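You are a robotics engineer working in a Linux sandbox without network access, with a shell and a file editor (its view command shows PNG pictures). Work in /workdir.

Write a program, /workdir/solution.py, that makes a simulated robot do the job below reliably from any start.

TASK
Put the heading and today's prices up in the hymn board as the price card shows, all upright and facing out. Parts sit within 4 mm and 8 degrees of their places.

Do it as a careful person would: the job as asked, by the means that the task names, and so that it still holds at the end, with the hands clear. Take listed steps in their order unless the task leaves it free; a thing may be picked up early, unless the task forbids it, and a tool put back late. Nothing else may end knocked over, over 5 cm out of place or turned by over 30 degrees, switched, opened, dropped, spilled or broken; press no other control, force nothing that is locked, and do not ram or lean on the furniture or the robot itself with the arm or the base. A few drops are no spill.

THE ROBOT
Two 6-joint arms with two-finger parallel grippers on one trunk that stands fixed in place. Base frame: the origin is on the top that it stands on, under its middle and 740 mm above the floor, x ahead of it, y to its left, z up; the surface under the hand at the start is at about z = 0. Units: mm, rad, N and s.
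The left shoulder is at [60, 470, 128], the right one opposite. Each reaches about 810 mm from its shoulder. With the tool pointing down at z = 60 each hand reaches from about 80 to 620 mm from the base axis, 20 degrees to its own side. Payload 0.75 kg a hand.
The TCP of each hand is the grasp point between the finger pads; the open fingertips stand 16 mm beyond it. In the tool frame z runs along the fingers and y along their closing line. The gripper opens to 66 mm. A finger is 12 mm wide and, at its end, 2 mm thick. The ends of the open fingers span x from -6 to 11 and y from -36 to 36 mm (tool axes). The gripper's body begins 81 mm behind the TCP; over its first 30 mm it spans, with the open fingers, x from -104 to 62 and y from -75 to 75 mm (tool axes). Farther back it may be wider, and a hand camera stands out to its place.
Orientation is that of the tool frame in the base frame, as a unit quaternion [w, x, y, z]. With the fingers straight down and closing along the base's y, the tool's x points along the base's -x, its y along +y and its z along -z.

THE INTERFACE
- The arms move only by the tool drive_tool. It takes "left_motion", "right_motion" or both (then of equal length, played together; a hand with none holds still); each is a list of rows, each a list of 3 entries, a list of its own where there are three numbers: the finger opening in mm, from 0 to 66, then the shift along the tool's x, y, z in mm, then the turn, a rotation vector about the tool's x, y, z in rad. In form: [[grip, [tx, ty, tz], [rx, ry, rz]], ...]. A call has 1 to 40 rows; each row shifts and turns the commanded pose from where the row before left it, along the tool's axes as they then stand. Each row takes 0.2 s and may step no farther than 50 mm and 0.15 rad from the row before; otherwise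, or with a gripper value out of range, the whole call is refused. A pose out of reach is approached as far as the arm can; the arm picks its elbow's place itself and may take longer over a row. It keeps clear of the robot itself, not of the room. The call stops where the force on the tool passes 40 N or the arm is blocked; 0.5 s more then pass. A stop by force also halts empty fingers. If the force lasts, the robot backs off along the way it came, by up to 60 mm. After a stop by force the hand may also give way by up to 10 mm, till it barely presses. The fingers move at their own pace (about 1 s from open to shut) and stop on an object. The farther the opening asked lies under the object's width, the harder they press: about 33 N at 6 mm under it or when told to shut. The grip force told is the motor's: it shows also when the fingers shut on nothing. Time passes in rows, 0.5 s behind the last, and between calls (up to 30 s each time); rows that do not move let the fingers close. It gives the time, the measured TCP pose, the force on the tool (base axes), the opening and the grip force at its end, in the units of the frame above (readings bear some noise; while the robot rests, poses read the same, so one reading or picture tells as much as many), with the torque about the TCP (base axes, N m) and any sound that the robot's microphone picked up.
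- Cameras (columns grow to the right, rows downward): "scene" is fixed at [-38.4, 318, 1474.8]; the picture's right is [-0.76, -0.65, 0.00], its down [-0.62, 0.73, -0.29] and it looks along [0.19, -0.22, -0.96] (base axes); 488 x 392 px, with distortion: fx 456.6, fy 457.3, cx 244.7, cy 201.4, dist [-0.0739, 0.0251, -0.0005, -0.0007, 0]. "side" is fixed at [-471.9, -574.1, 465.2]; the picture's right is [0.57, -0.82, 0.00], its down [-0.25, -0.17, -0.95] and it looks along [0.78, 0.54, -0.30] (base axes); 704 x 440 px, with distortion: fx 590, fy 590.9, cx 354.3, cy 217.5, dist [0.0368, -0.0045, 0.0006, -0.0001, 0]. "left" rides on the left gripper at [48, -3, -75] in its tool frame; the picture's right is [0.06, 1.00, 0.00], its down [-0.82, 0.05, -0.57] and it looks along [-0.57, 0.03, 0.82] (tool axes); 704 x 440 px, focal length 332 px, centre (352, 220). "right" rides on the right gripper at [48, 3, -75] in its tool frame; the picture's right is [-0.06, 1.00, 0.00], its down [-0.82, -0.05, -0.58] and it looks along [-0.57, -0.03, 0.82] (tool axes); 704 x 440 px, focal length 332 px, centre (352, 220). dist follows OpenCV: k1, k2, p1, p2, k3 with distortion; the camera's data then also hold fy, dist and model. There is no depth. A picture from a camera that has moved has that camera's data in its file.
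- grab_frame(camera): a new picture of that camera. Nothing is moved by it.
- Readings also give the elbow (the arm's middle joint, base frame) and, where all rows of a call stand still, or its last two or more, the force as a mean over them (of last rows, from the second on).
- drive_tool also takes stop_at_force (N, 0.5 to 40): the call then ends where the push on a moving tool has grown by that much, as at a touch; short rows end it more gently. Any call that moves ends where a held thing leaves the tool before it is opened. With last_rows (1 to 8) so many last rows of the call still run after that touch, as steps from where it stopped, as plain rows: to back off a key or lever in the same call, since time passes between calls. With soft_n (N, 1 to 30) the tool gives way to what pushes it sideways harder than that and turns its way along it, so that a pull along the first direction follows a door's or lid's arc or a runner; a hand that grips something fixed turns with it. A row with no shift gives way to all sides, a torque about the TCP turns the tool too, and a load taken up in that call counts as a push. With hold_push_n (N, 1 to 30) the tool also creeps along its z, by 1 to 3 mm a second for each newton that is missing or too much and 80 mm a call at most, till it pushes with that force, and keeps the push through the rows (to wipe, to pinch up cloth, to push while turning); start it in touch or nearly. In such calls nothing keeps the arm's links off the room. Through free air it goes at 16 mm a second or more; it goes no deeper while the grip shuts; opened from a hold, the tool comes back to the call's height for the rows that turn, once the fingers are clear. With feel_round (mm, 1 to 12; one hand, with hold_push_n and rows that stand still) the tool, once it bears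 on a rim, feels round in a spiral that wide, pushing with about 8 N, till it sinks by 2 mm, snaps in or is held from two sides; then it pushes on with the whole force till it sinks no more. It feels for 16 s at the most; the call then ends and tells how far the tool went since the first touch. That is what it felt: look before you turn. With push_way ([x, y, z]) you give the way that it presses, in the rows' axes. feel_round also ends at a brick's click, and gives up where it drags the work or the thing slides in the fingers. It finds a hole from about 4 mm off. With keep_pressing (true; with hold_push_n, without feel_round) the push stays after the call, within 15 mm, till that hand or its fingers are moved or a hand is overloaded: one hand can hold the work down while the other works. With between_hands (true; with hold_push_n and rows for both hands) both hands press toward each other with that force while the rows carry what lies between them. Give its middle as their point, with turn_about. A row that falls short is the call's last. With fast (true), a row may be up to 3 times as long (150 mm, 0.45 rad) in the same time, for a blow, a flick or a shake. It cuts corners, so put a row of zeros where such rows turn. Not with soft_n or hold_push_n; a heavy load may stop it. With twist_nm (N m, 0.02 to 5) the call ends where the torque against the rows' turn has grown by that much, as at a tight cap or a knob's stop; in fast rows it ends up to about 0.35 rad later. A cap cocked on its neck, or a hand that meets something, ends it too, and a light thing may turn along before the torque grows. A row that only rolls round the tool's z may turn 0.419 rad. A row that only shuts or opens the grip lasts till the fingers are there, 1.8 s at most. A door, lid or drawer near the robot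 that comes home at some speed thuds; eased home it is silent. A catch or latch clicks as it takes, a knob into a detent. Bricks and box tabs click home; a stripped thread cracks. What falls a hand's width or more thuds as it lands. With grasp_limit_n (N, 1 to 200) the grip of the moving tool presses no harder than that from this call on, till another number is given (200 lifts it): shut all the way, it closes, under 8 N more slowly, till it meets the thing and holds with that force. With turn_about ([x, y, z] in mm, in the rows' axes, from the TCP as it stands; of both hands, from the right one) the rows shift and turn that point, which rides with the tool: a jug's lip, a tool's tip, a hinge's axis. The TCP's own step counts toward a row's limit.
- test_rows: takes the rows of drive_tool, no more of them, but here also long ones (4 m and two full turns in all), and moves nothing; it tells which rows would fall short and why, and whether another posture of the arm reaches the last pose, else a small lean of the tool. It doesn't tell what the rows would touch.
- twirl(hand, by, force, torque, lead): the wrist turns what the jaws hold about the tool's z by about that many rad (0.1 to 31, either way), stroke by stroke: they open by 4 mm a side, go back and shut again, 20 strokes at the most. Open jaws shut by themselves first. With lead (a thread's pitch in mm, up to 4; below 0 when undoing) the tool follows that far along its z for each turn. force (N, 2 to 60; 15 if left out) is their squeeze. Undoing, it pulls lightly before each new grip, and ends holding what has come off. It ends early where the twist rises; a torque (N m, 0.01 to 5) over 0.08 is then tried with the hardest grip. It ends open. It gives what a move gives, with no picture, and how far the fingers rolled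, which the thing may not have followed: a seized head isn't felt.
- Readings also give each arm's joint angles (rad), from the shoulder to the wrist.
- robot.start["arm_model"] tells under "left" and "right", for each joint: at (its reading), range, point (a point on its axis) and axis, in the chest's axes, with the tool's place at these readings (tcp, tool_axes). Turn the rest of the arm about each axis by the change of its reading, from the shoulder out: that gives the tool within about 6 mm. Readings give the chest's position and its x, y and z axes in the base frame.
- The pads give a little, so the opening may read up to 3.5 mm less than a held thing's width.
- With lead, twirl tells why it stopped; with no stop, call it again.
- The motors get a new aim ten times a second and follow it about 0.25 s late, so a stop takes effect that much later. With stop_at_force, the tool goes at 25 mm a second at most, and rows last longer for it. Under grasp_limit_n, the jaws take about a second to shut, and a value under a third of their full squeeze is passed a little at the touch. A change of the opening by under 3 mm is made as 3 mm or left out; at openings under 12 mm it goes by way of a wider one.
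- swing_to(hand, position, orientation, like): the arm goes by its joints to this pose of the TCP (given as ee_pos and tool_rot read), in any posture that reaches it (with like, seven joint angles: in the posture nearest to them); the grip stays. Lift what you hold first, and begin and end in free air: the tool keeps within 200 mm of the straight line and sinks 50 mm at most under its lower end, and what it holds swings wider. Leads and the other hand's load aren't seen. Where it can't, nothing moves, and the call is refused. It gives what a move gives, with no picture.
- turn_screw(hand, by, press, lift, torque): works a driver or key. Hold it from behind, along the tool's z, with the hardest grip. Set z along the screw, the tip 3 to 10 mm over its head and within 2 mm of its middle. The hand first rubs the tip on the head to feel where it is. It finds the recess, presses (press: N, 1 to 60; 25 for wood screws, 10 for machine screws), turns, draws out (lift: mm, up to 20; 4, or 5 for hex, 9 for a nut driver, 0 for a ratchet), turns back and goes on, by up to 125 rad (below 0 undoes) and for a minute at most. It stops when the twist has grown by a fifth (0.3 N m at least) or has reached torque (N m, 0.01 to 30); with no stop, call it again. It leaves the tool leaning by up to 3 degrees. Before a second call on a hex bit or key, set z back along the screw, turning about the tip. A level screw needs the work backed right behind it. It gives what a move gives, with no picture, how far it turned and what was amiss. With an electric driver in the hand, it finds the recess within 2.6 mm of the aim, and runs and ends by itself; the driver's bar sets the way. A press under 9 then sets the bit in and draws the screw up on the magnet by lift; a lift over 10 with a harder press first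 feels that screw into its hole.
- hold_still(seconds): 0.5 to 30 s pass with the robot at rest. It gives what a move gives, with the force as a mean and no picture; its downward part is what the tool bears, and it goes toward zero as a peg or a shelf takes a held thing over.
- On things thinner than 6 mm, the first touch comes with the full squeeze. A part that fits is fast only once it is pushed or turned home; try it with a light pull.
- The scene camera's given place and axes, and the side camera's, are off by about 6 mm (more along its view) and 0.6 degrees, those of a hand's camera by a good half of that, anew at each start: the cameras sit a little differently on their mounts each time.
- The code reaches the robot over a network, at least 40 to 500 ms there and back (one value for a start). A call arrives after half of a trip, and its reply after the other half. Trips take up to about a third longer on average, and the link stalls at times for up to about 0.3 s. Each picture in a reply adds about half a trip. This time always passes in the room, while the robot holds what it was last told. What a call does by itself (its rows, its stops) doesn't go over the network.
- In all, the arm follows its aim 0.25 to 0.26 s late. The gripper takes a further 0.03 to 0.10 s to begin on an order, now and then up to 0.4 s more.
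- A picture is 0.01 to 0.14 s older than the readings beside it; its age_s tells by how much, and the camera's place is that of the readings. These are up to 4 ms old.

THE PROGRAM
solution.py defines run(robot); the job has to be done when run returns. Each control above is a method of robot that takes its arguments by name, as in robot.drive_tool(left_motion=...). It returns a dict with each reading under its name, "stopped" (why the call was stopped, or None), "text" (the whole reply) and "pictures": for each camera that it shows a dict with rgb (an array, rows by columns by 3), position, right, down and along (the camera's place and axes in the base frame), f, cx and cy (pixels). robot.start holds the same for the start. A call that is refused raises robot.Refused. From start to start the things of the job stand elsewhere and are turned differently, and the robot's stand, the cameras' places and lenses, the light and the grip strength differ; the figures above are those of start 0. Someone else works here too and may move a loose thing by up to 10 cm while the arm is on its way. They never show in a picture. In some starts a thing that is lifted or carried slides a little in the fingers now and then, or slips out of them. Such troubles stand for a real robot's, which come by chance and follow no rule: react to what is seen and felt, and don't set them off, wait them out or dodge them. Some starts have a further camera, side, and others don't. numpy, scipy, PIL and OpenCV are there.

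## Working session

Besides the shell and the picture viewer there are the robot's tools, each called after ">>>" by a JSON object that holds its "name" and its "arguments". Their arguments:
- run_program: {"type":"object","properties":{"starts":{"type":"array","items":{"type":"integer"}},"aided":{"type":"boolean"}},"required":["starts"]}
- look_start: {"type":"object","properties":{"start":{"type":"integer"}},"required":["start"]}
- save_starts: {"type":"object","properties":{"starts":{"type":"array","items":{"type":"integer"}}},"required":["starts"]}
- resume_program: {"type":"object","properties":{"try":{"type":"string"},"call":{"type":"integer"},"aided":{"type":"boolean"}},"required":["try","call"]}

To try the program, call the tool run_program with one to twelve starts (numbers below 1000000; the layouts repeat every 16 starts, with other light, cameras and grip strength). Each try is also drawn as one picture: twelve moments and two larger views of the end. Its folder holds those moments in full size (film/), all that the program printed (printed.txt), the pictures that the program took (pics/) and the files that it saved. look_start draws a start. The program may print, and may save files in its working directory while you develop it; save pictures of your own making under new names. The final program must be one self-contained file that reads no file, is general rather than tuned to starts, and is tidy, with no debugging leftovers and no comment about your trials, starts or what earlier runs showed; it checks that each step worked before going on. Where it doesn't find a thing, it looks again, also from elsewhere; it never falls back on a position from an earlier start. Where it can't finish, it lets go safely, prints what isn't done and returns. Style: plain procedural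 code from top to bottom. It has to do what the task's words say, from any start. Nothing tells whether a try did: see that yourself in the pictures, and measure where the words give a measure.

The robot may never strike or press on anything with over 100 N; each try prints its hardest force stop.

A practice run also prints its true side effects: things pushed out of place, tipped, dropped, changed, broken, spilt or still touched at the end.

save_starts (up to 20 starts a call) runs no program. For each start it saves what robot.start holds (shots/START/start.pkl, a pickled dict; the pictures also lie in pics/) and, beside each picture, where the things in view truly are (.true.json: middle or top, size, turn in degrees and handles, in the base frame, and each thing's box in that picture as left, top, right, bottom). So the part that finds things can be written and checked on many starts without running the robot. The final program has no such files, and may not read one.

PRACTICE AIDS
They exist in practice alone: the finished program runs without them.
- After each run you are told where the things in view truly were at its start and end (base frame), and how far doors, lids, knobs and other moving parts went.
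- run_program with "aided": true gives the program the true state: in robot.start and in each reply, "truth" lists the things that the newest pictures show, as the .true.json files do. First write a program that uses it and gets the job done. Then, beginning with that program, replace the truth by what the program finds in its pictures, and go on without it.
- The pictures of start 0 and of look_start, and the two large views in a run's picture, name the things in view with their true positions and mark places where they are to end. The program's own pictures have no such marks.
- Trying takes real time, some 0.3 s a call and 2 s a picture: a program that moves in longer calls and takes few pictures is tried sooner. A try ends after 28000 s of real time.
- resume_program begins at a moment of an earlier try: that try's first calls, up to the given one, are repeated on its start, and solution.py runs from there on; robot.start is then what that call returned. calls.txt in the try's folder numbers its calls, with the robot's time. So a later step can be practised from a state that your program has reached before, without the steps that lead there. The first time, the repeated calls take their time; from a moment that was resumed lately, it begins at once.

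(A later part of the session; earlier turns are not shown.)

View /workdir/v/a.png

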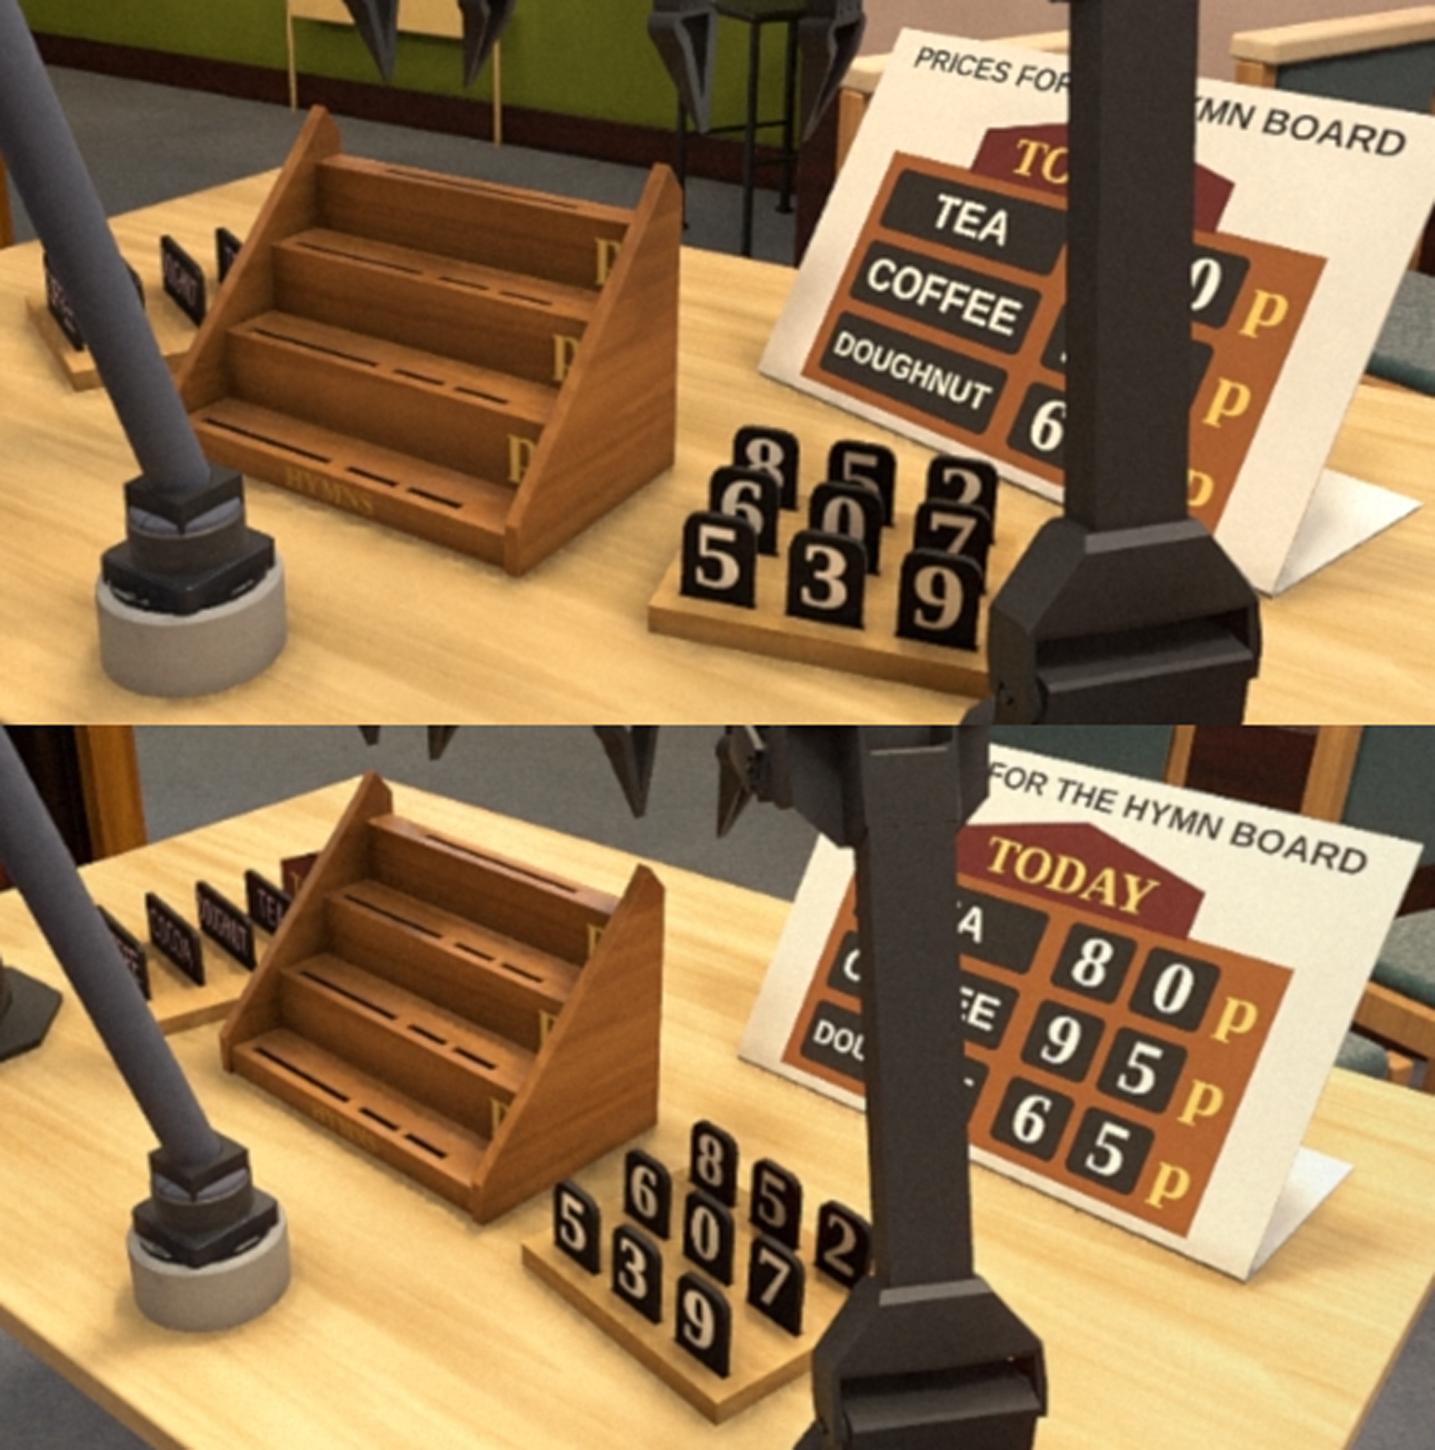

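View /workdir/v/m_left0.png

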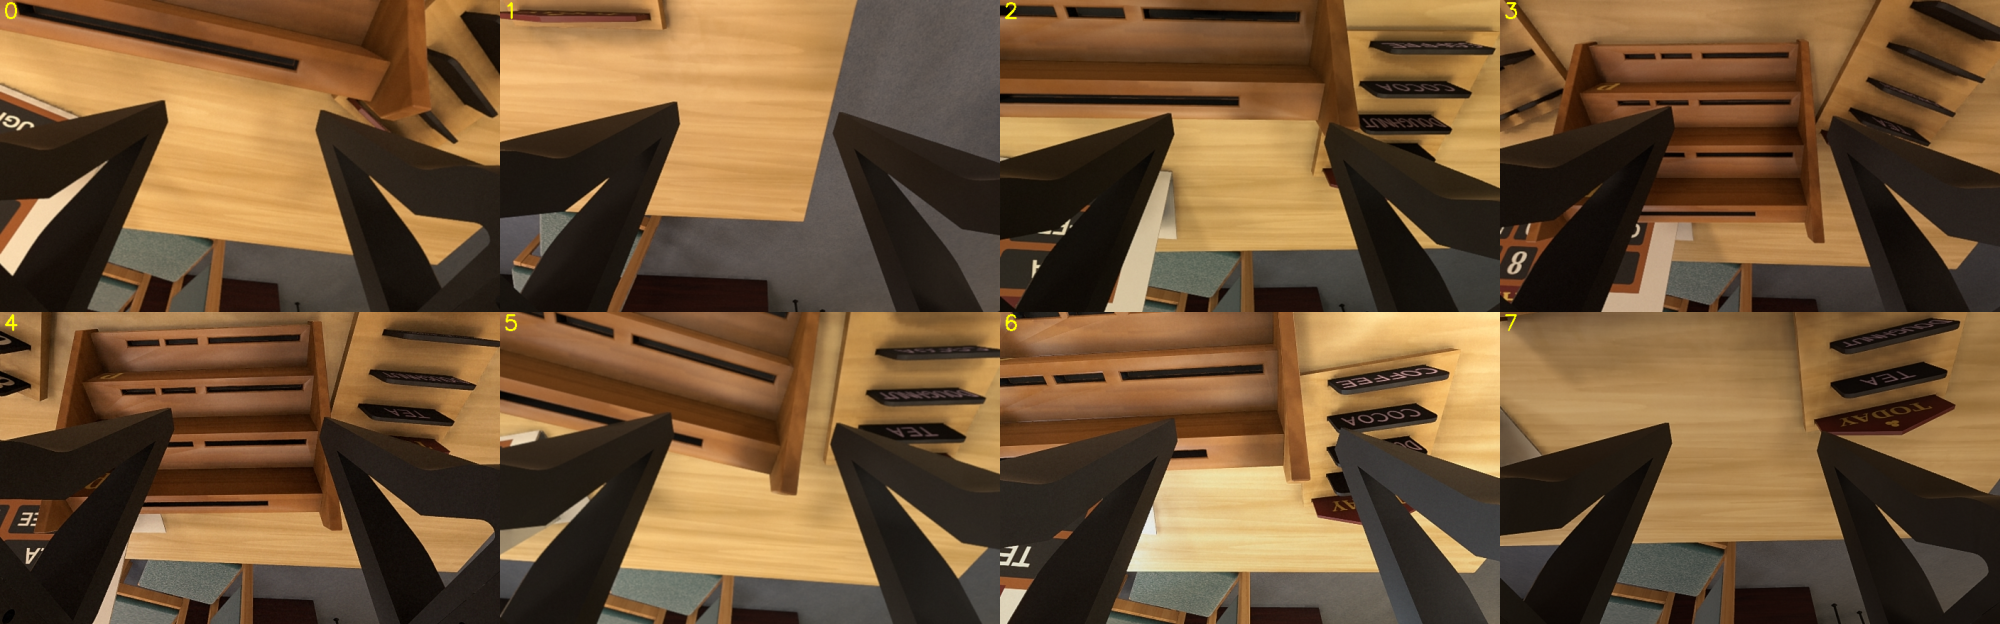

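```bash
cd /workdir; cat > solution.py <<'E'
import numpy as np, pickle, time
from scipy.spatial.transform import Rotation as Rot
def q2R(q): return Rot.from_quat([q[1],q[2],q[3],q[0]]).as_matrix()
def R2q(R):
    q=Rot.from_matrix(R).as_quat(); return [float(q[3]),float(q[0]),float(q[1]),float(q[2])]
def toolR(az,tilt=0,side=0):
    a=np.radians(az); x=np.array([np.cos(a),np.sin(a),0]); z=np.array([0,0,-1.]); y=np.cross(z,x)
    return np.c_[x,y,z]@Rot.from_euler('yx',[tilt,side],degrees=True).as_matrix()
LOG=[]
def show(tag,r,h):
    print(tag,r['time_s'],r[h+'_ee_pos'],r[h+'_tool_rot'],r[h+'_wrist_force'],r[h+'_opening'],r[h+'_joint angles'],r['stopped'],list(r.get('pictures',{})))
def run(robot):
    def sw(h,p,R):
        try:
            r=robot.swing_to(hand=h,position=[float(x) for x in p],orientation=R2q(R))
        except robot.Refused as e:
            print('refused',p,e); return
        show('swing %s'%(p,),r,h); print('   rot err',np.degrees(Rot.from_matrix(R.T@q2R(r[h+'_tool_rot'])).as_rotvec()).round(2))
        return r
    def pic(c,tag):
        r=robot.grab_frame(camera=c); LOG.append((tag,c,r)); return r
    r=robot.drive_tool(left_motion=[[66,[0,0,0],[0,0,0]]]); print(r['text']); print(r.keys()); show('null',r,'left')
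    for i in range(3):
        r=robot.drive_tool(left_motion=[[66,[0,0,0],[0,0,0]]]); show('null',r,'left')
    for d in ([0,0,-20],[0,0,20],[2,0,0],[2,0,0],[2,0,0],[-2,0,0],[-2,0,0],[-2,0,0],[0,2,0],[0,2,0],[0,-2,0],[0,-2,0]):
        r=robot.drive_tool(left_motion=[[66,d,[0,0,0]]]); show(str(d),r,'left')
    r=pic('left','a'); print(r['text'])
    sw('left',[300,380,330],toolR(180))
    # right arm over the board
    for p,R in [([230,-20,300],toolR(180)),([200,0,270],toolR(180,0)),([230,0,300],toolR(90,20)),([200,20,260],toolR(90,35)),([260,-30,300],toolR(-90,-20))]:
        sw('right',p,R); pic('right','board')
    for p,R in [([240,-270,200],toolR(180)),([200,-270,150],toolR(180,-15)),([250,-270,160],toolR(105,0)),([250,-270,160],toolR(105,25)),([300,-290,250],toolR(180,-25))]:
        sw('right',p,R); pic('right','rack')
    sw('right',[300,-300,300],toolR(180))
    for p,R in [([330,380,220],toolR(180)),([280,400,200],toolR(154,-10)),([330,380,200],toolR(-116,0)),([330,380,200],toolR(-116,30)),([250,100,300],toolR(-90,25))]:
        sw('left',p,R); pic('left','slats')
    r=robot.drive_tool(left_motion=[[20,[0,0,0],[0,0,0]]]); pic('left','g20')
    r=robot.drive_tool(left_motion=[[0,[0,0,0],[0,0,0]]]); pic('left','g0'); print(r['text'])
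    sw('left',[300,100,330],toolR(-90,0))
    sw('right',[330,-120,380],toolR(-90,-55)); pic('right','grip'); pic('side','grip')
    sw('left',[300,100,330],toolR(180,0)); pic('right','grip'); pic('side','grip')
    pickle.dump(LOG,open('log.pkl','wb'))
E
```

```text
(no output)
```

>>> {"name": "run_program", "arguments": {"starts": [0], "aided": true}}

```text
start 0: the program ran to its end; ended at 59 s after 60 calls; force stops 0; side effects: none; picture: runs/003_start0/film.png
truly, at the start (base frame, mm): hymn board middle [247.0, 48.0, 111.0], turned -90.0 degrees; heading board middle [422.0, 335.0, 50.0], turned -116.0 degrees; tea slat middle [377.0, 358.0, 38.0], turned -116.0 degrees; number eight tile middle [297.0, -199.0, 38.0], turned -75.0 degrees; number zero tile middle [254.0, -272.0, 38.0], turned -75.0 degrees; coffee slat middle [243.0, 424.0, 38.0], turned -116.0 degrees; number nine tile middle [211.0, -345.0, 38.0], turned -75.0 degrees; number five tile middle [312.0, -257.0, 38.0], turned -75.0 degrees; doughnut slat middle [332.0, 380.0, 38.0], turned -116.0 degrees; number six tile middle [239.0, -214.0, 38.0], turned -75.0 degrees; number five tile middle [181.0, -229.0, 38.0], turned -75.0 degrees; number two tile middle [327.0, -315.0, 38.0], turned -75.0 degrees; number seven tile middle [269.0, -330.0, 38.0], turned -75.0 degrees; number three tile middle [196.0, -287.0, 38.0], turned -75.0 degrees; number rack middle [254.0, -272.0, 9.0], turned -75.0 degrees; price card middle [546.0, -310.0, 133.0], turned -108.0 degrees
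truly, at the end (base frame, mm): hymn board middle [247.0, 48.0, 111.0], turned -90.0 degrees; heading board middle [422.0, 335.0, 50.0], turned -116.0 degrees; tea slat middle [377.0, 358.0, 38.0], turned -116.0 degrees; number eight tile middle [297.0, -199.0, 38.0], turned -75.0 degrees; number zero tile middle [254.0, -272.0, 38.0], turned -75.0 degrees; coffee slat middle [243.0, 424.0, 38.0], turned -116.0 degrees; number nine tile middle [211.0, -345.0, 38.0], turned -75.0 degrees; number five tile middle [312.0, -257.0, 38.0], turned -75.0 degrees; doughnut slat middle [332.0, 380.0, 38.0], turned -116.0 degrees; number six tile middle [239.0, -214.0, 38.0], turned -75.0 degrees; number five tile middle [181.0, -229.0, 38.0], turned -75.0 degrees; number two tile middle [327.0, -315.0, 38.0], turned -75.0 degrees; number three tile middle [196.0, -287.0, 38.0], turned -75.0 degrees; number seven tile middle [269.0, -330.0, 38.0], turned -75.0 degrees; number rack middle [254.0, -272.0, 9.0], turned -75.0 degrees; price card middle [546.0, -310.0, 133.0], turned -108.0 degrees
93.1] [-0.007, 0.0, 1.0, -0.007] [-4.6, -2.1, -4.4] 65.9 [0.62, -0.187, 0.0, 1.559, -0.002, 1.789, 0.62] None []
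   rot err [ 0.8  0.8 -0. ]
swing [330, 380, 220] 39.8 [329.3, 378.6, 219.7] [-0.004, 0.0, 1.0, 0.001] [1.3, -2.7, 2.6] 65.9 [0.326, -0.241, 0.0, 1.859, 0.0, 1.531, 0.326] None []
   rot err [-0.11  0.46 -0.  ]
swing [280, 400, 200] 41.4 [279.8, 399.2, 197.2] [0.077, 0.222, 0.972, -0.019] [4.0, -2.0, 1.8] 65.9 [0.286, -0.527, 0.0, 2.173, 0.028, 1.339, -0.168] None []
   rot err [ 0.11  0.9  -0.28]
swing [330, 380, 200] 43.7 [326.1, 382.7, 193.8] [-0.007, -0.529, 0.848, 0.007] [-4.4, 3.1, -2.4] 65.9 [0.316, -0.239, 0.0, 1.944, 0.003, 1.456, 1.429] None []
   rot err [-1.11  0.26  0.09]
swing [330, 380, 200] 45.4 [325.6, 380.2, 193.6] [-0.224, -0.514, 0.818, -0.126] [-5.3, -0.5, -3.4] 65.9 [0.007, -0.129, 0.0, 1.922, 0.456, 1.609, 1.084] None []
   rot err [-1.24 -0.24 -0.62]
swing [250, 100, 300] 47.7 [249.7, 102.8, 290.3] [0.15, 0.692, -0.692, 0.139] [-2.8, 5.4, -4.6] 65.9 [0.981, -0.035, 0.0, 1.463, 0.243, 1.379, 2.545] None []
   rot err [-0.87 -1.41 -0.19]
time_s: 51.1
left_ee_pos: [250.9, 101.8, 291.3]
left_tool_rot: [0.15, 0.694, -0.69, 0.145]
left_wrist_force: [-0.4, 2.3, -2.5]
left_mean force: [-1.15, 2.06, -1.09]
left_ft_torque: [0.09, -0.01, 0.01]
left_opening: 0.0
left_grasp_force: 24.6
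left_joint angles: [0.981, -0.035, 0.0, 1.459, 0.239, 1.372, 2.548]
left_elbow: [87.0, 428.9, 429.9]
right_ee_pos: [299.0, -299.7, 294.6]
right_tool_rot: [-0.008, 0.0, 1.0, -0.005]
right_wrist_force: [-2.4, -1.2, -1.5]
right_mean force: [-1.89, -0.88, -1.64]
right_ft_torque: [-0.04, -0.02, -0.07]
right_opening: 65.9
right_grasp_force: 0.0
right_joint angles: [0.62, -0.185, 0.0, 1.552, 0.0, 1.792, 0.618]
right_elbow: [63.0, -468.1, 434.2]
left joints allow a turn about the tool's z of: [5.585, -0.349]
chest position: [0.0, 0.0, 127.8]
chest axes: [[1.0, 0.0, 0.0], [0.0, 1.0, 0.0], [0.0, 0.0, 1.0]]
swing [300, 100, 330] 53.3 [302.3, 100.5, 322.4] [-0.001, -0.706, 0.708, 0.012] [-6.3, 10.2, -9.2] 0.0 [0.988, 0.469, 0.0, 0.565, 0.007, 2.131, 2.559] None []
   rot err [-1.05 -0.89  0.16]
swing [330, -120, 380] 55.4 [328.2, -119.7, 368.6] [0.311, -0.627, 0.635, 0.327] [-5.3, -3.6, -4.4] 65.9 [0.611, -0.077, 0.0, 1.463, 0.787, 1.234, -1.014] None []
   rot err [-0.85  1.36  1.17]
swing [300, 100, 330] 58.0 [302.1, 100.0, 322.7] [-0.005, -0.004, 1.0, 0.009] [-3.6, 5.2, -5.4] 0.0 [0.991, 0.469, 0.0, 0.562, 0.0, 2.131, 1.0] None []
   rot err [-1.03  0.57 -0.46]
```

```bash
cd /workdir; ls runs/003_start0 runs/003_start0/pics | head -60; head -90 runs/003_start0/printed.txt | cut -c1-260; head -20 runs/003_start0/calls.txt | cut -c1-200
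```

```text
runs/003_start0:
calls.txt
film
film.png
log.pkl
pics
printed.txt
solution.py

runs/003_start0/pics:
000_left.json
000_left.png
000_right.json
000_right.png
000_scene.json
000_scene.png
000_side.json
000_side.png
019_left.json
019_left.png
023_right.json
023_right.png
025_right.json
025_right.png
028_right.json
028_right.png
030_right.json
030_right.png
033_right.json
033_right.png
035_right.json
035_right.png
037_right.json
037_right.png
040_right.json
040_right.png
042_right.json
042_right.png
044_right.json
044_right.png
048_left.json
048_left.png
050_left.json
050_left.png
053_left.json
053_left.png
055_left.json
055_left.png
057_left.json
057_left.png
060_left.json
060_left.png
062_left.json
062_left.png
066_right.json
066_right.png
067_side.json
067_side.png
069_right.json
069_right.png
time_s: 0.8
left_ee_pos: [337.4, 105.1, 266.8]
left_tool_rot: [-0.007, 0.004, 1.0, 0.009]
left_wrist_force: [0.7, -1.6, 0.8]
left_mean force: [1.5, -1.11, 0.85]
left_ft_torque: [0.02, 0.06, -0.03]
left_opening: 65.9
left_grasp_force: 0.1
left_joint angles: [0.92, 0.419, 0.0, 0.85, 0.002, 1.895, 0.913]
left_elbow: [167.1, 330.1, 378.2]
right_ee_pos: [308.6, -170.2, 268.6]
right_tool_rot: [-0.009, -0.003, 1.0, -0.011]
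right_wrist_force: [-2.9, -4.3, -3.7]
right_mean force: [-2.71, -3.67, -3.23]
right_ft_torque: [0.13, -0.02, 0.03]
right_opening: 65.9
right_grasp_force: 0.1
right_joint angles: [0.878, 0.134, 0.0, 1.265, 0.002, 1.77, 0.873]
right_elbow: [124.0, -394.0, 417.2]
left joints allow a turn about the tool's z of: [3.84, -2.094]
chest position: [0.0, 0.0, 127.8]
chest axes: [[1.0, 0.0, 0.0], [0.0, 1.0, 0.0], [0.0, 0.0, 1.0]]
dict_keys(['stopped', 'text', 'time_s', 'left_ee_pos', 'left_tool_rot', 'left_wrist_force', 'left_mean force', 'left_ft_torque', 'left_opening', 'left_grasp_force', 'left_joint angles', 'left_elbow', 'right_ee_pos', 'right_tool_rot', 'right_wrist_force', 'righ
null 0.8 [337.4, 105.1, 266.8] [-0.007, 0.004, 1.0, 0.009] [0.7, -1.6, 0.8] 65.9 [0.92, 0.419, 0.0, 0.85, 0.002, 1.895, 0.913] None []
null 1.7 [337.4, 105.1, 266.8] [-0.007, 0.004, 1.0, 0.009] [0.1, -0.9, 1.1] 65.9 [0.92, 0.419, 0.0, 0.85, 0.002, 1.895, 0.913] None []
null 2.6 [337.4, 105.1, 266.8] [-0.007, 0.004, 1.0, 0.009] [-0.1, -0.5, 1.6] 65.9 [0.92, 0.419, 0.0, 0.85, 0.002, 1.895, 0.913] None []
null 3.5 [337.4, 105.1, 266.8] [-0.007, 0.004, 1.0, 0.009] [1.2, -0.8, 1.1] 65.9 [0.92, 0.419, 0.0, 0.85, 0.002, 1.895, 0.913] None []
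[0, 0, -20] 4.4 [336.7, 106.4, 288.3] [-0.006, 0.003, 1.0, 0.008] [-7.8, 8.6, -6.1] 65.9 [0.92, 0.45, 0.0, 0.724, 0.002, 1.988, 0.913] None []
[0, 0, 20] 5.3 [338.9, 103.5, 262.1] [-0.01, 0.003, 1.0, 0.013] [8.4, -10.2, 5.7] 65.9 [0.92, 0.433, 0.0, 0.846, 0.002, 1.895, 0.913] None []
[2, 0, 0] 6.2 [338.5, 103.7, 261.5] [-0.009, 0.003, 1.0, 0.012] [8.5, -10.2, 5.8] 65.9 [0.92, 0.428, 0.0, 0.857, 0.002, 1.888, 0.913] None []
[2, 0, 0] 7.1 [337.2, 104.2, 261.4] [-0.009, 0.003, 1.0, 0.012] [8.0, -9.9, 5.8] 65.9 [0.922, 0.421, 0.0, 0.866, 0.002, 1.885, 0.915] None []
[2, 0, 0] 8.0 [335.1, 104.4, 261.7] [-0.01, 0.003, 1.0, 0.012] [8.3, -9.2, 5.8] 65.9 [0.925, 0.414, 0.0, 0.878, 0.002, 1.881, 0.918] None []
[-2, 0, 0] 8.9 [334.2, 104.4, 261.7] [-0.01, 0.004, 1.0, 0.013] [0.2, 0.1, -2.0] 65.9 [0.927, 0.414, 0.0, 0.878, 0.002, 1.883, 0.92] None []
[-2, 0, 0] 9.8 [334.0, 104.8, 262.0] [-0.011, 0.004, 1.0, 0.013] [-1.8, 3.6, -4.6] 65.9 [0.927, 0.414, 0.0, 0.876, 0.002, 1.885, 0.92] None []
[-2, 0, 0] 10.7 [334.5, 104.2, 264.3] [-0.009, 0.004, 1.0, 0.011] [-4.0, 5.2, -5.8] 65.9 [0.927, 0.414, 0.0, 0.869, 0.0, 1.887, 0.918] None []
[0, 2, 0] 11.6 [335.8, 105.1, 264.4] [-0.009, 0.003, 1.0, 0.01] [1.3, -1.8, -0.4] 65.9 [0.923, 0.414, 0.0, 0.867, 0.0, 1.887, 0.916] None []
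[0, 2, 0] 12.5 [336.9, 105.7, 262.6] [-0.009, 0.004, 1.0, 0.011] [6.3, -9.6, 6.1] 65.9 [0.922, 0.414, 0.0, 0.874, 0.0, 1.881, 0.913] None []
[0, -2, 0] 13.4 [336.8, 105.9, 262.6] [-0.009, 0.004, 1.0, 0.011] [0.7, -0.4, -1.1] 65.9 [0.922, 0.414, 0.0, 0.874, 0.0, 1.883, 0.913] None []
[0, -2, 0] 14.3 [336.8, 106.1, 265.1] [-0.008, 0.004, 1.0, 0.01] [-5.2, 6.1, -5.4] 65.9 [0.922, 0.414, 0.0, 0.866, 0.0, 1.89, 0.913] None []
taken
swing [300, 380, 330] 16.3 [303.2, 377.6, 325.6] [-0.008, -0.001, 1.0, 0.003] [3.9, -2.8, 3.5] 65.9 [0.363, -0.267, 0.0, 1.525, 0.0, 1.901, 0.365] None []
   rot err [-0.34  0.92 -0.11]
swing [230, -20, 300] 18.3 [232.7, -16.9, 290.5] [-0.002, -0.003, 1.0, 0.001] [-1.9, -5.8, -4.7] 65.9 [1.206, 0.688, 0.0, 0.288, 0.005, 2.166, 1.201] None []
   rot err [-0.11  0.23 -0.34]
swing [200, 0, 270] 19.8 [202.1, 4.0, 253.6] [-0.006, -0.003, 1.0, -0.015] [5.6, 13.3, 5.4] 65.9 [1.278, 0.635, 0.0, 0.527, 0.003, 2.011, 1.274] None []
   rot err [ 1.72  0.69 -0.34]
swing [230, 0, 300] 22.1 [230.2, 4.6, 283.6] [-0.115, 0.695, 0.702, 0.106] [4.4, 11.4, 4.9] 65.9 [1.173, 0.353, 0.0, 0.932, 0.134, 1.569, 2.751] None []
   rot err [ 0.82 -2.02 -0.43]
swing [200, 20, 260] 23.9 [202.9, 21.7, 243.8] [-0.202, 0.682, 0.675, 0.197] [2.6, 8.2, 2.5] 65.9 [1.211, 0.171, 0.0, 1.405, 0.23, 1.035, 2.726] None []
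   rot err [ 0.22 -2.23  0.66]
swing [260, -30, 300] 27.4 [257.5, -29.5, 289.3] [0.111, -0.696, 0.699, 0.119] [-3.3, -6.6, -4.9] 65.9 [1.084, 0.265, 0.0, 1.047, 0.159, 1.545, -0.463] None []
   rot err [-0.6   1.28  0.35]
swing [240, -270, 200] 29.6 [239.4, -268.3, 195.2] [-0.005, -0.007, 1.0, -0.006] [2.6, 3.7, 1.4] 65.9 [0.845, -0.276, 0.0, 1.974, 0.0, 1.461, 0.829] None []
   rot err [ 0.69  0.57 -0.8 ]
swing [200, -270, 150] 31.1 [199.6, -270.7, 147.2] [0.123, 0.0, 0.992, -0.008] [2.6, 3.7, 1.4] 65.9 [1.15, -0.412, 0.0, 2.274, -0.248, 1.203, 1.229] None []
   rot err [ 0.91  0.86 -0.12]
swing [250, -270, 160] 33.0 [245.7, -273.0, 153.8] [0.0, 0.603, 0.797, -0.009] [-3.3, -3.4, -2.6] 65.9 [0.817, -0.246, 0.0, 2.086, -0.002, 1.318, 2.11] None []
   rot err [ 0.82 -0.63 -0.78]
swing [250, -270, 160] 34.7 [249.5, -270.4, 155.0] [-0.171, 0.594, 0.776, 0.121] [4.0, 3.2, 1.1] 65.9 [0.515, -0.323, 0.0, 2.213, 0.449, 1.192, 1.667] None []
   rot err [ 0.94 -0.82  0.07]
swing [300, -290, 250] 36.7 [298.9, -291.9, 238.3] [0.203, 0.003, 0.979, -0.009] [1.0, -1.2, -4.1] 65.9 [0.85, -0.387, 0.0, 1.981, -0.328, 1.299, 0.906] None []
   rot err [1.08 1.57 0.11]
swing [300, -300, 300] 38.5 [298.4, -300.1, 293.1] [-0.007, 0.0, 1.0, -0.007] [-4.6, -2.1, -4.4] 65.9 [0.62, -0.187, 0.0, 1.559, -0.002, 1.789, 0.62] None []
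   rot err [ 0.8  0.8 -0. ]
swing [330, 380, 220] 39.8 [329.3, 378.6, 219.7] [-0.004, 0.0, 1.0, 0.001] [1.3, -2.7, 2.6] 65.9 [0.326, -0.241, 0.0, 1.859, 0.0, 1.531, 0.326] None []
   rot err [-0.11  0.46 -0.  ]
swing [280, 400, 200] 41.4 [279.8, 399.2, 197.2] [0.077, 0.222, 0.972, -0.019] [4.0, -2.0, 1.8] 65.9 [0.286, -0.527, 0.0, 2.173, 0.028, 1.339, -0.168] None []
   rot err [ 0.11  0.9  -0.28]
swing [330, 380, 200] 43.7 [326.1, 382.7, 193.8] [-0.007, -0.529, 0.848, 0.007] [-4.4, 3.1, -2.4] 65.9 [0.316, -0.239, 0.0, 1.944, 0.003, 1.456, 1.429] None []
   rot err [-1.11  0.26  0.09]
swing [330, 380, 200] 45.4 [325.6, 380.2, 193.6] [-0.224, -0.514, 0.818, -0.126] [-5.3, -0.5, -3.4] 65.9 [0.007, -0.129, 0.0, 1.922, 0.456, 1.609, 1.084] None []
   rot err [-1.24 -0.24 -0.62]
swing [250, 100, 300] 47.7 [249.7, 102.8, 290.3] [0.15, 0.692, -0.692, 0.139] [-2.8, 5.4, -4.6] 65.9 [0.981, -0.035, 0.0, 1.463, 0.243, 1.379, 2.545] None []
   rot err [-0.87 -1.41 -0.19]
time_s: 51.1
left_ee_pos: [250.9, 101.8, 291.3]
left_tool_rot: [0.15, 0.694, -0.69, 0.145]
left_wrist_force: [-0.4, 2.3, -2.5]
left_mean force: [-1.15, 2.06, -1.09]
left_ft_torque: [0.09, -0.01, 0.01]
left_opening: 0.0
left_grasp_force: 24.6
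left_joint angles: [0.981, -0.035, 0.0, 1.459, 0.239, 1.372, 2.548]
left_elbow: [87.0, 428.9, 429.9]
right_ee_pos: [299.0, -299.7, 294.6]
right_tool_rot: [-0.008, 0.0, 1.0, -0.005]
right_wrist_force: [-2.4, -1.2, -1.5]
right_mean force: [-1.89, -0.88, -1.64]
right_ft_torque: [-0.04, -0.02, -0.07]
right_opening: 65.9
1 0.8 s drive_tool
2 1.7 s drive_tool
3 2.6 s drive_tool
4 3.5 s drive_tool
5 4.4 s drive_tool
6 5.3 s drive_tool
7 6.2 s drive_tool
8 7.1 s drive_tool
9 8.0 s drive_tool
10 8.9 s drive_tool
11 9.8 s drive_tool
12 10.7 s drive_tool
13 11.6 s drive_tool
14 12.5 s drive_tool
15 13.4 s drive_tool
16 14.3 s drive_tool
17 14.5 s grab_frame
18 16.3 s swing_to
19 18.3 s swing_to
20 18.5 s grab_frame
```

View /workdir/runs/003_start0/film.png

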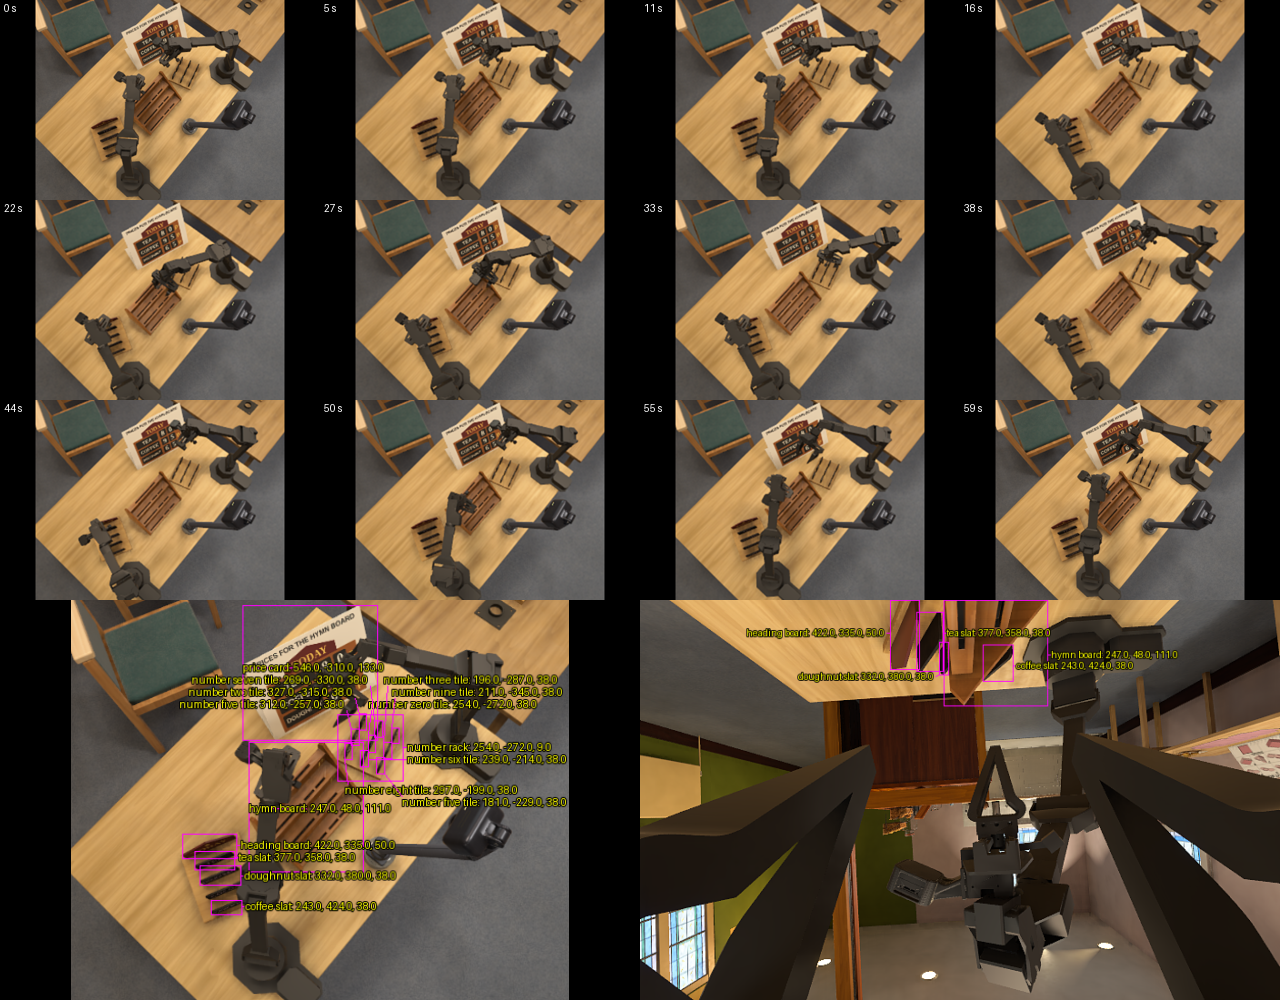

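```bash
cd /workdir; cat > ml.py <<'E'
import cv2,numpy as np,pickle,sys
def mont(ims,cols,out,s=1):
    h=max(i.shape[0] for i in ims); w=max(i.shape[1] for i in ims)
    ims=[np.pad(i,((0,h-i.shape[0]),(0,w-i.shape[1]),(0,0))) for i in ims]
    while len(ims)%cols: ims.append(ims[0]*0)
    m=np.vstack([np.hstack(ims[i:i+cols]) for i in range(0,len(ims),cols)])
    if s!=1: m=cv2.resize(m,None,fx=s,fy=s,interpolation=cv2.INTER_AREA if s<1 else cv2.INTER_CUBIC)
    cv2.imwrite(out,m)
E
python3 -c "
from ml import *
L=pickle.load(open('runs/003_start0/log.pkl','rb'))
ims=[]
for i,(t,c,r) in enumerate(L):
    im=r['pictures'][c]['rgb'][:,:,::-1].copy(); cv2.putText(im,str(i),(5,25),0,1,(0,255,255),2); ims.append(im)
print(len(ims),L[1][2].keys())
mont(ims[1:10],3,'v/a.png',.9); mont(ims[10:],3,'v/b.png',.9)
"
```

```text
22 dict_keys(['stopped', 'text', 'taken', 'truth', 'pictures'])
```

View /workdir/v/a.png

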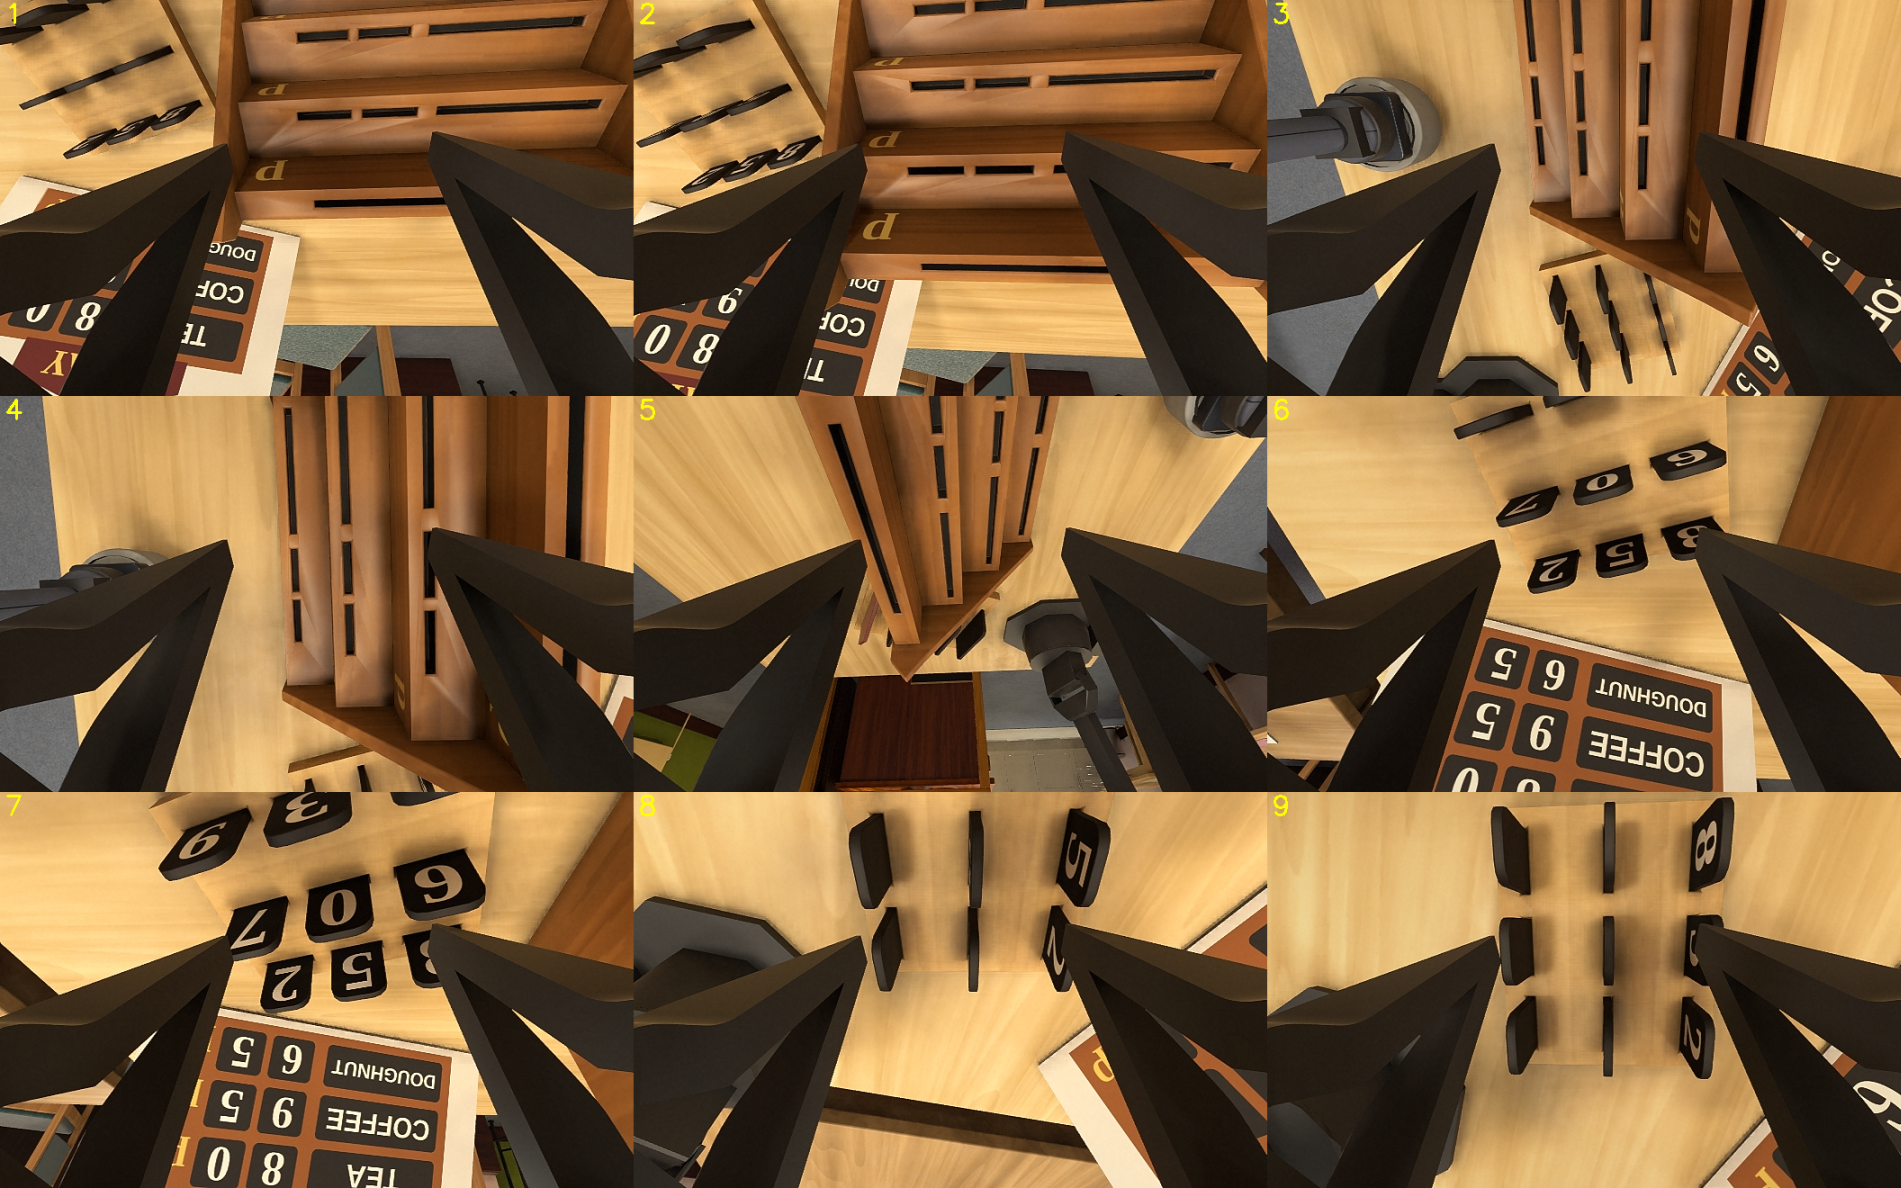

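View /workdir/v/b.png

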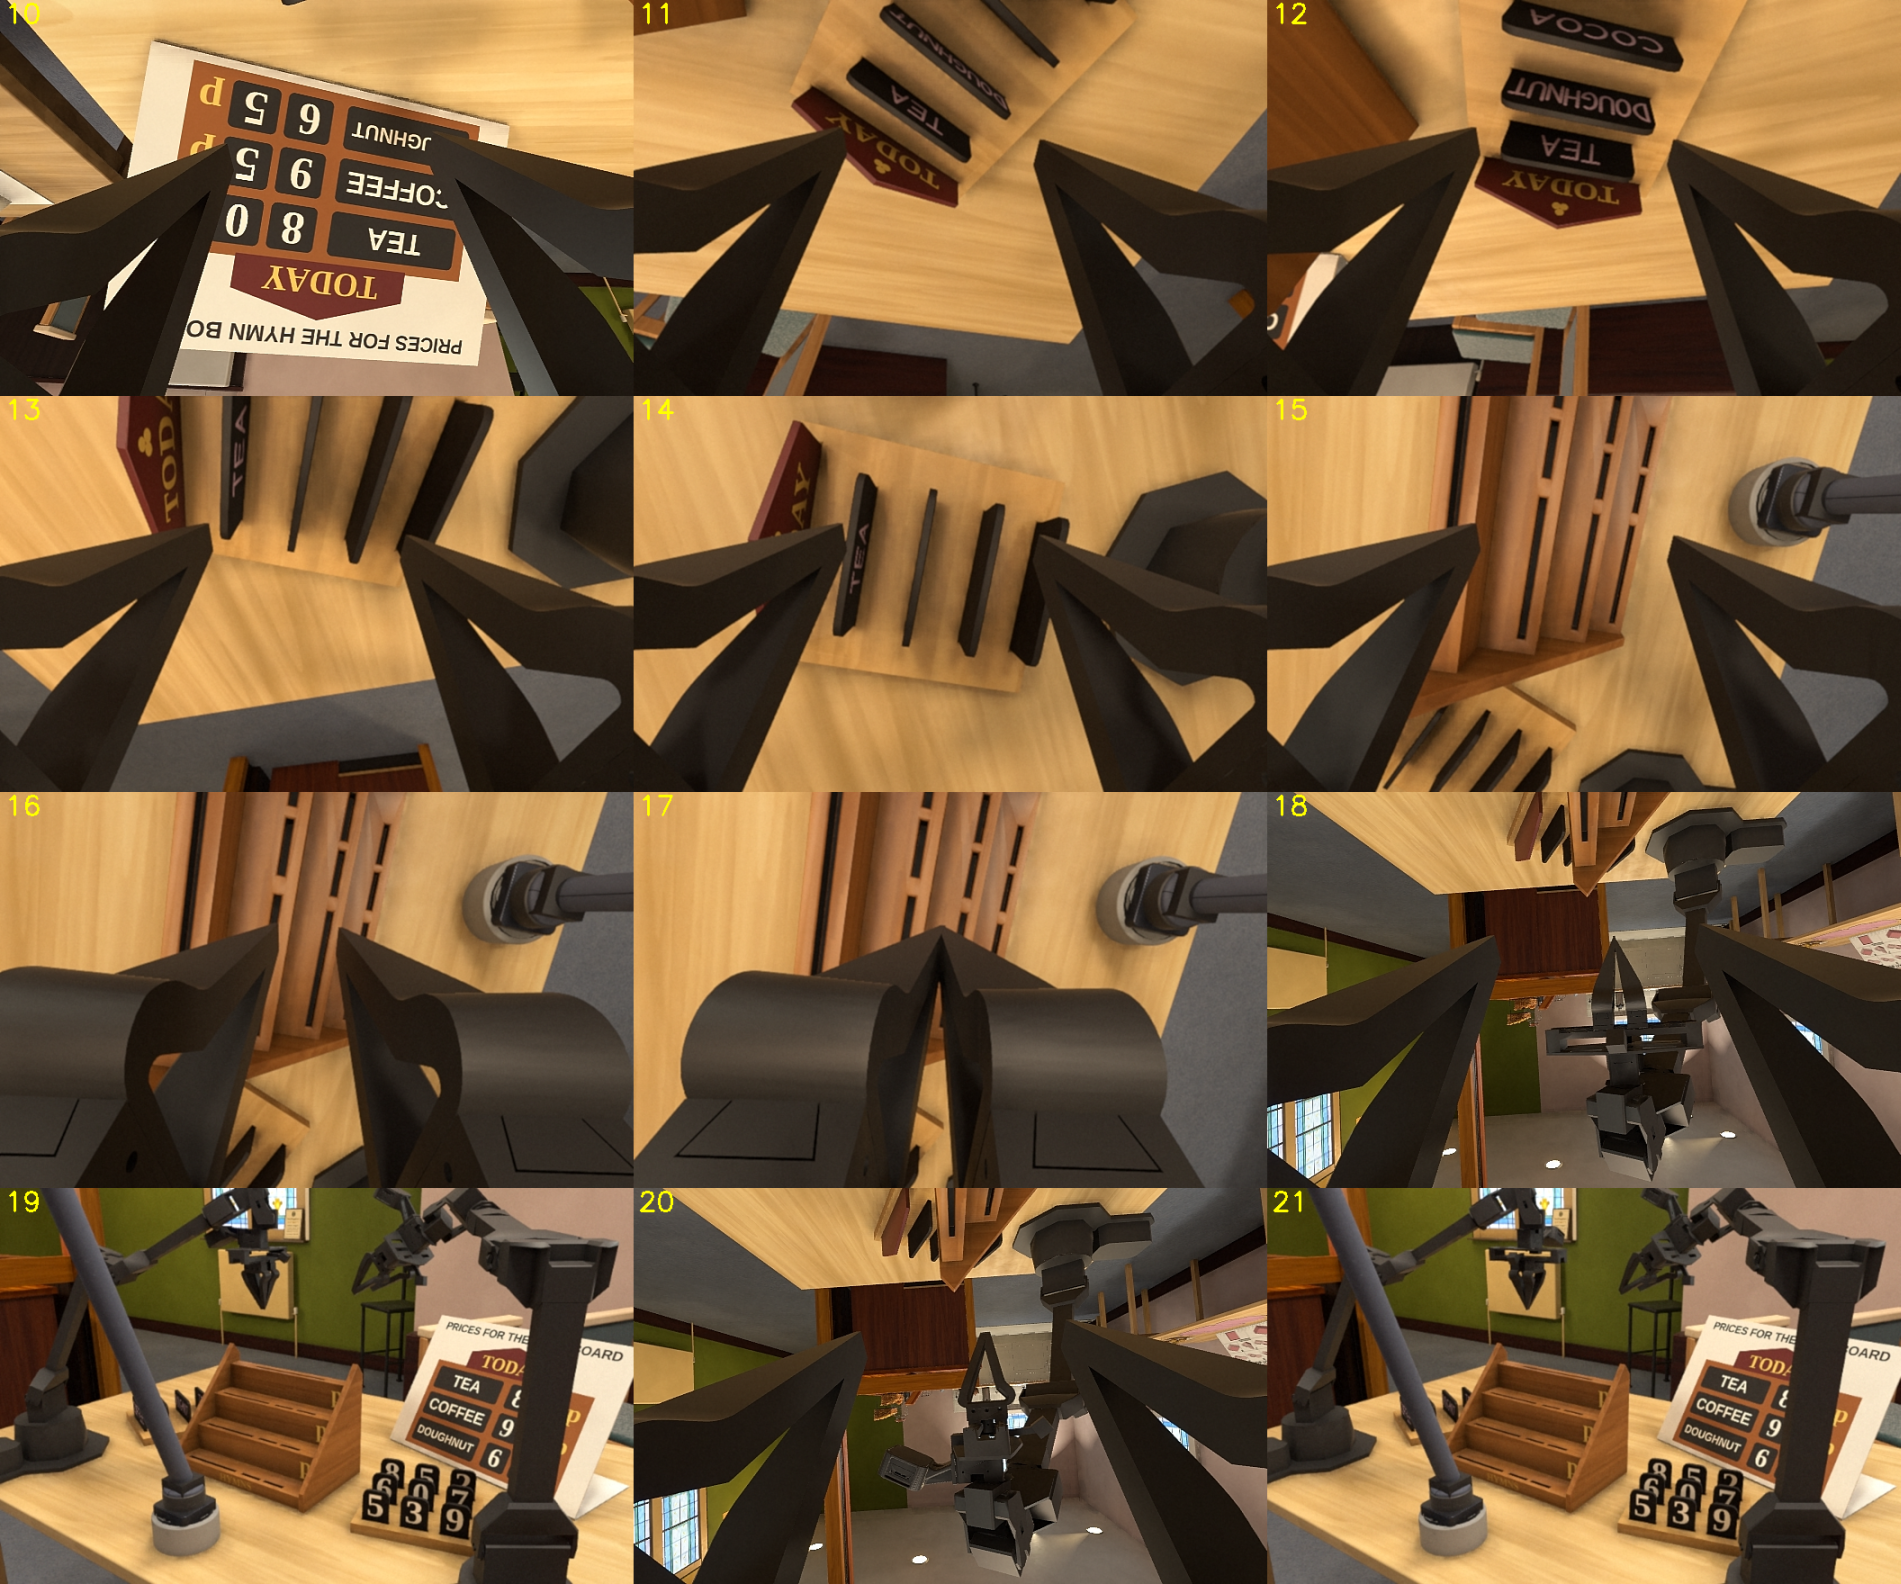

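```bash
cd /workdir; python3 -c "
from ml import *
L=pickle.load(open('runs/003_start0/log.pkl','rb'))
g=lambda i:L[i][2]['pictures'][L[i][1]]['rgb'][:,:,::-1].copy()
def z(i,x,y,w,h,s): 
    im=(255*(g(i)[y:y+h,x:x+w]/255.)**0.7).astype(np.uint8)
    return cv2.resize(im,None,fx=s,fy=s,interpolation=cv2.INTER_CUBIC)
mont([z(2,280,50,220,160,4),z(4,370,0,200,160,4),z(9,240,0,220,160,4),z(5,180,10,220,160,4)],2,'v/a.png')
mont([z(18,280,140,220,300,3)[::-1,::-1],z(20,250,140,220,300,3)[::-1,::-1]],2,'v/b.png')
"
```

```text
(no output)
```

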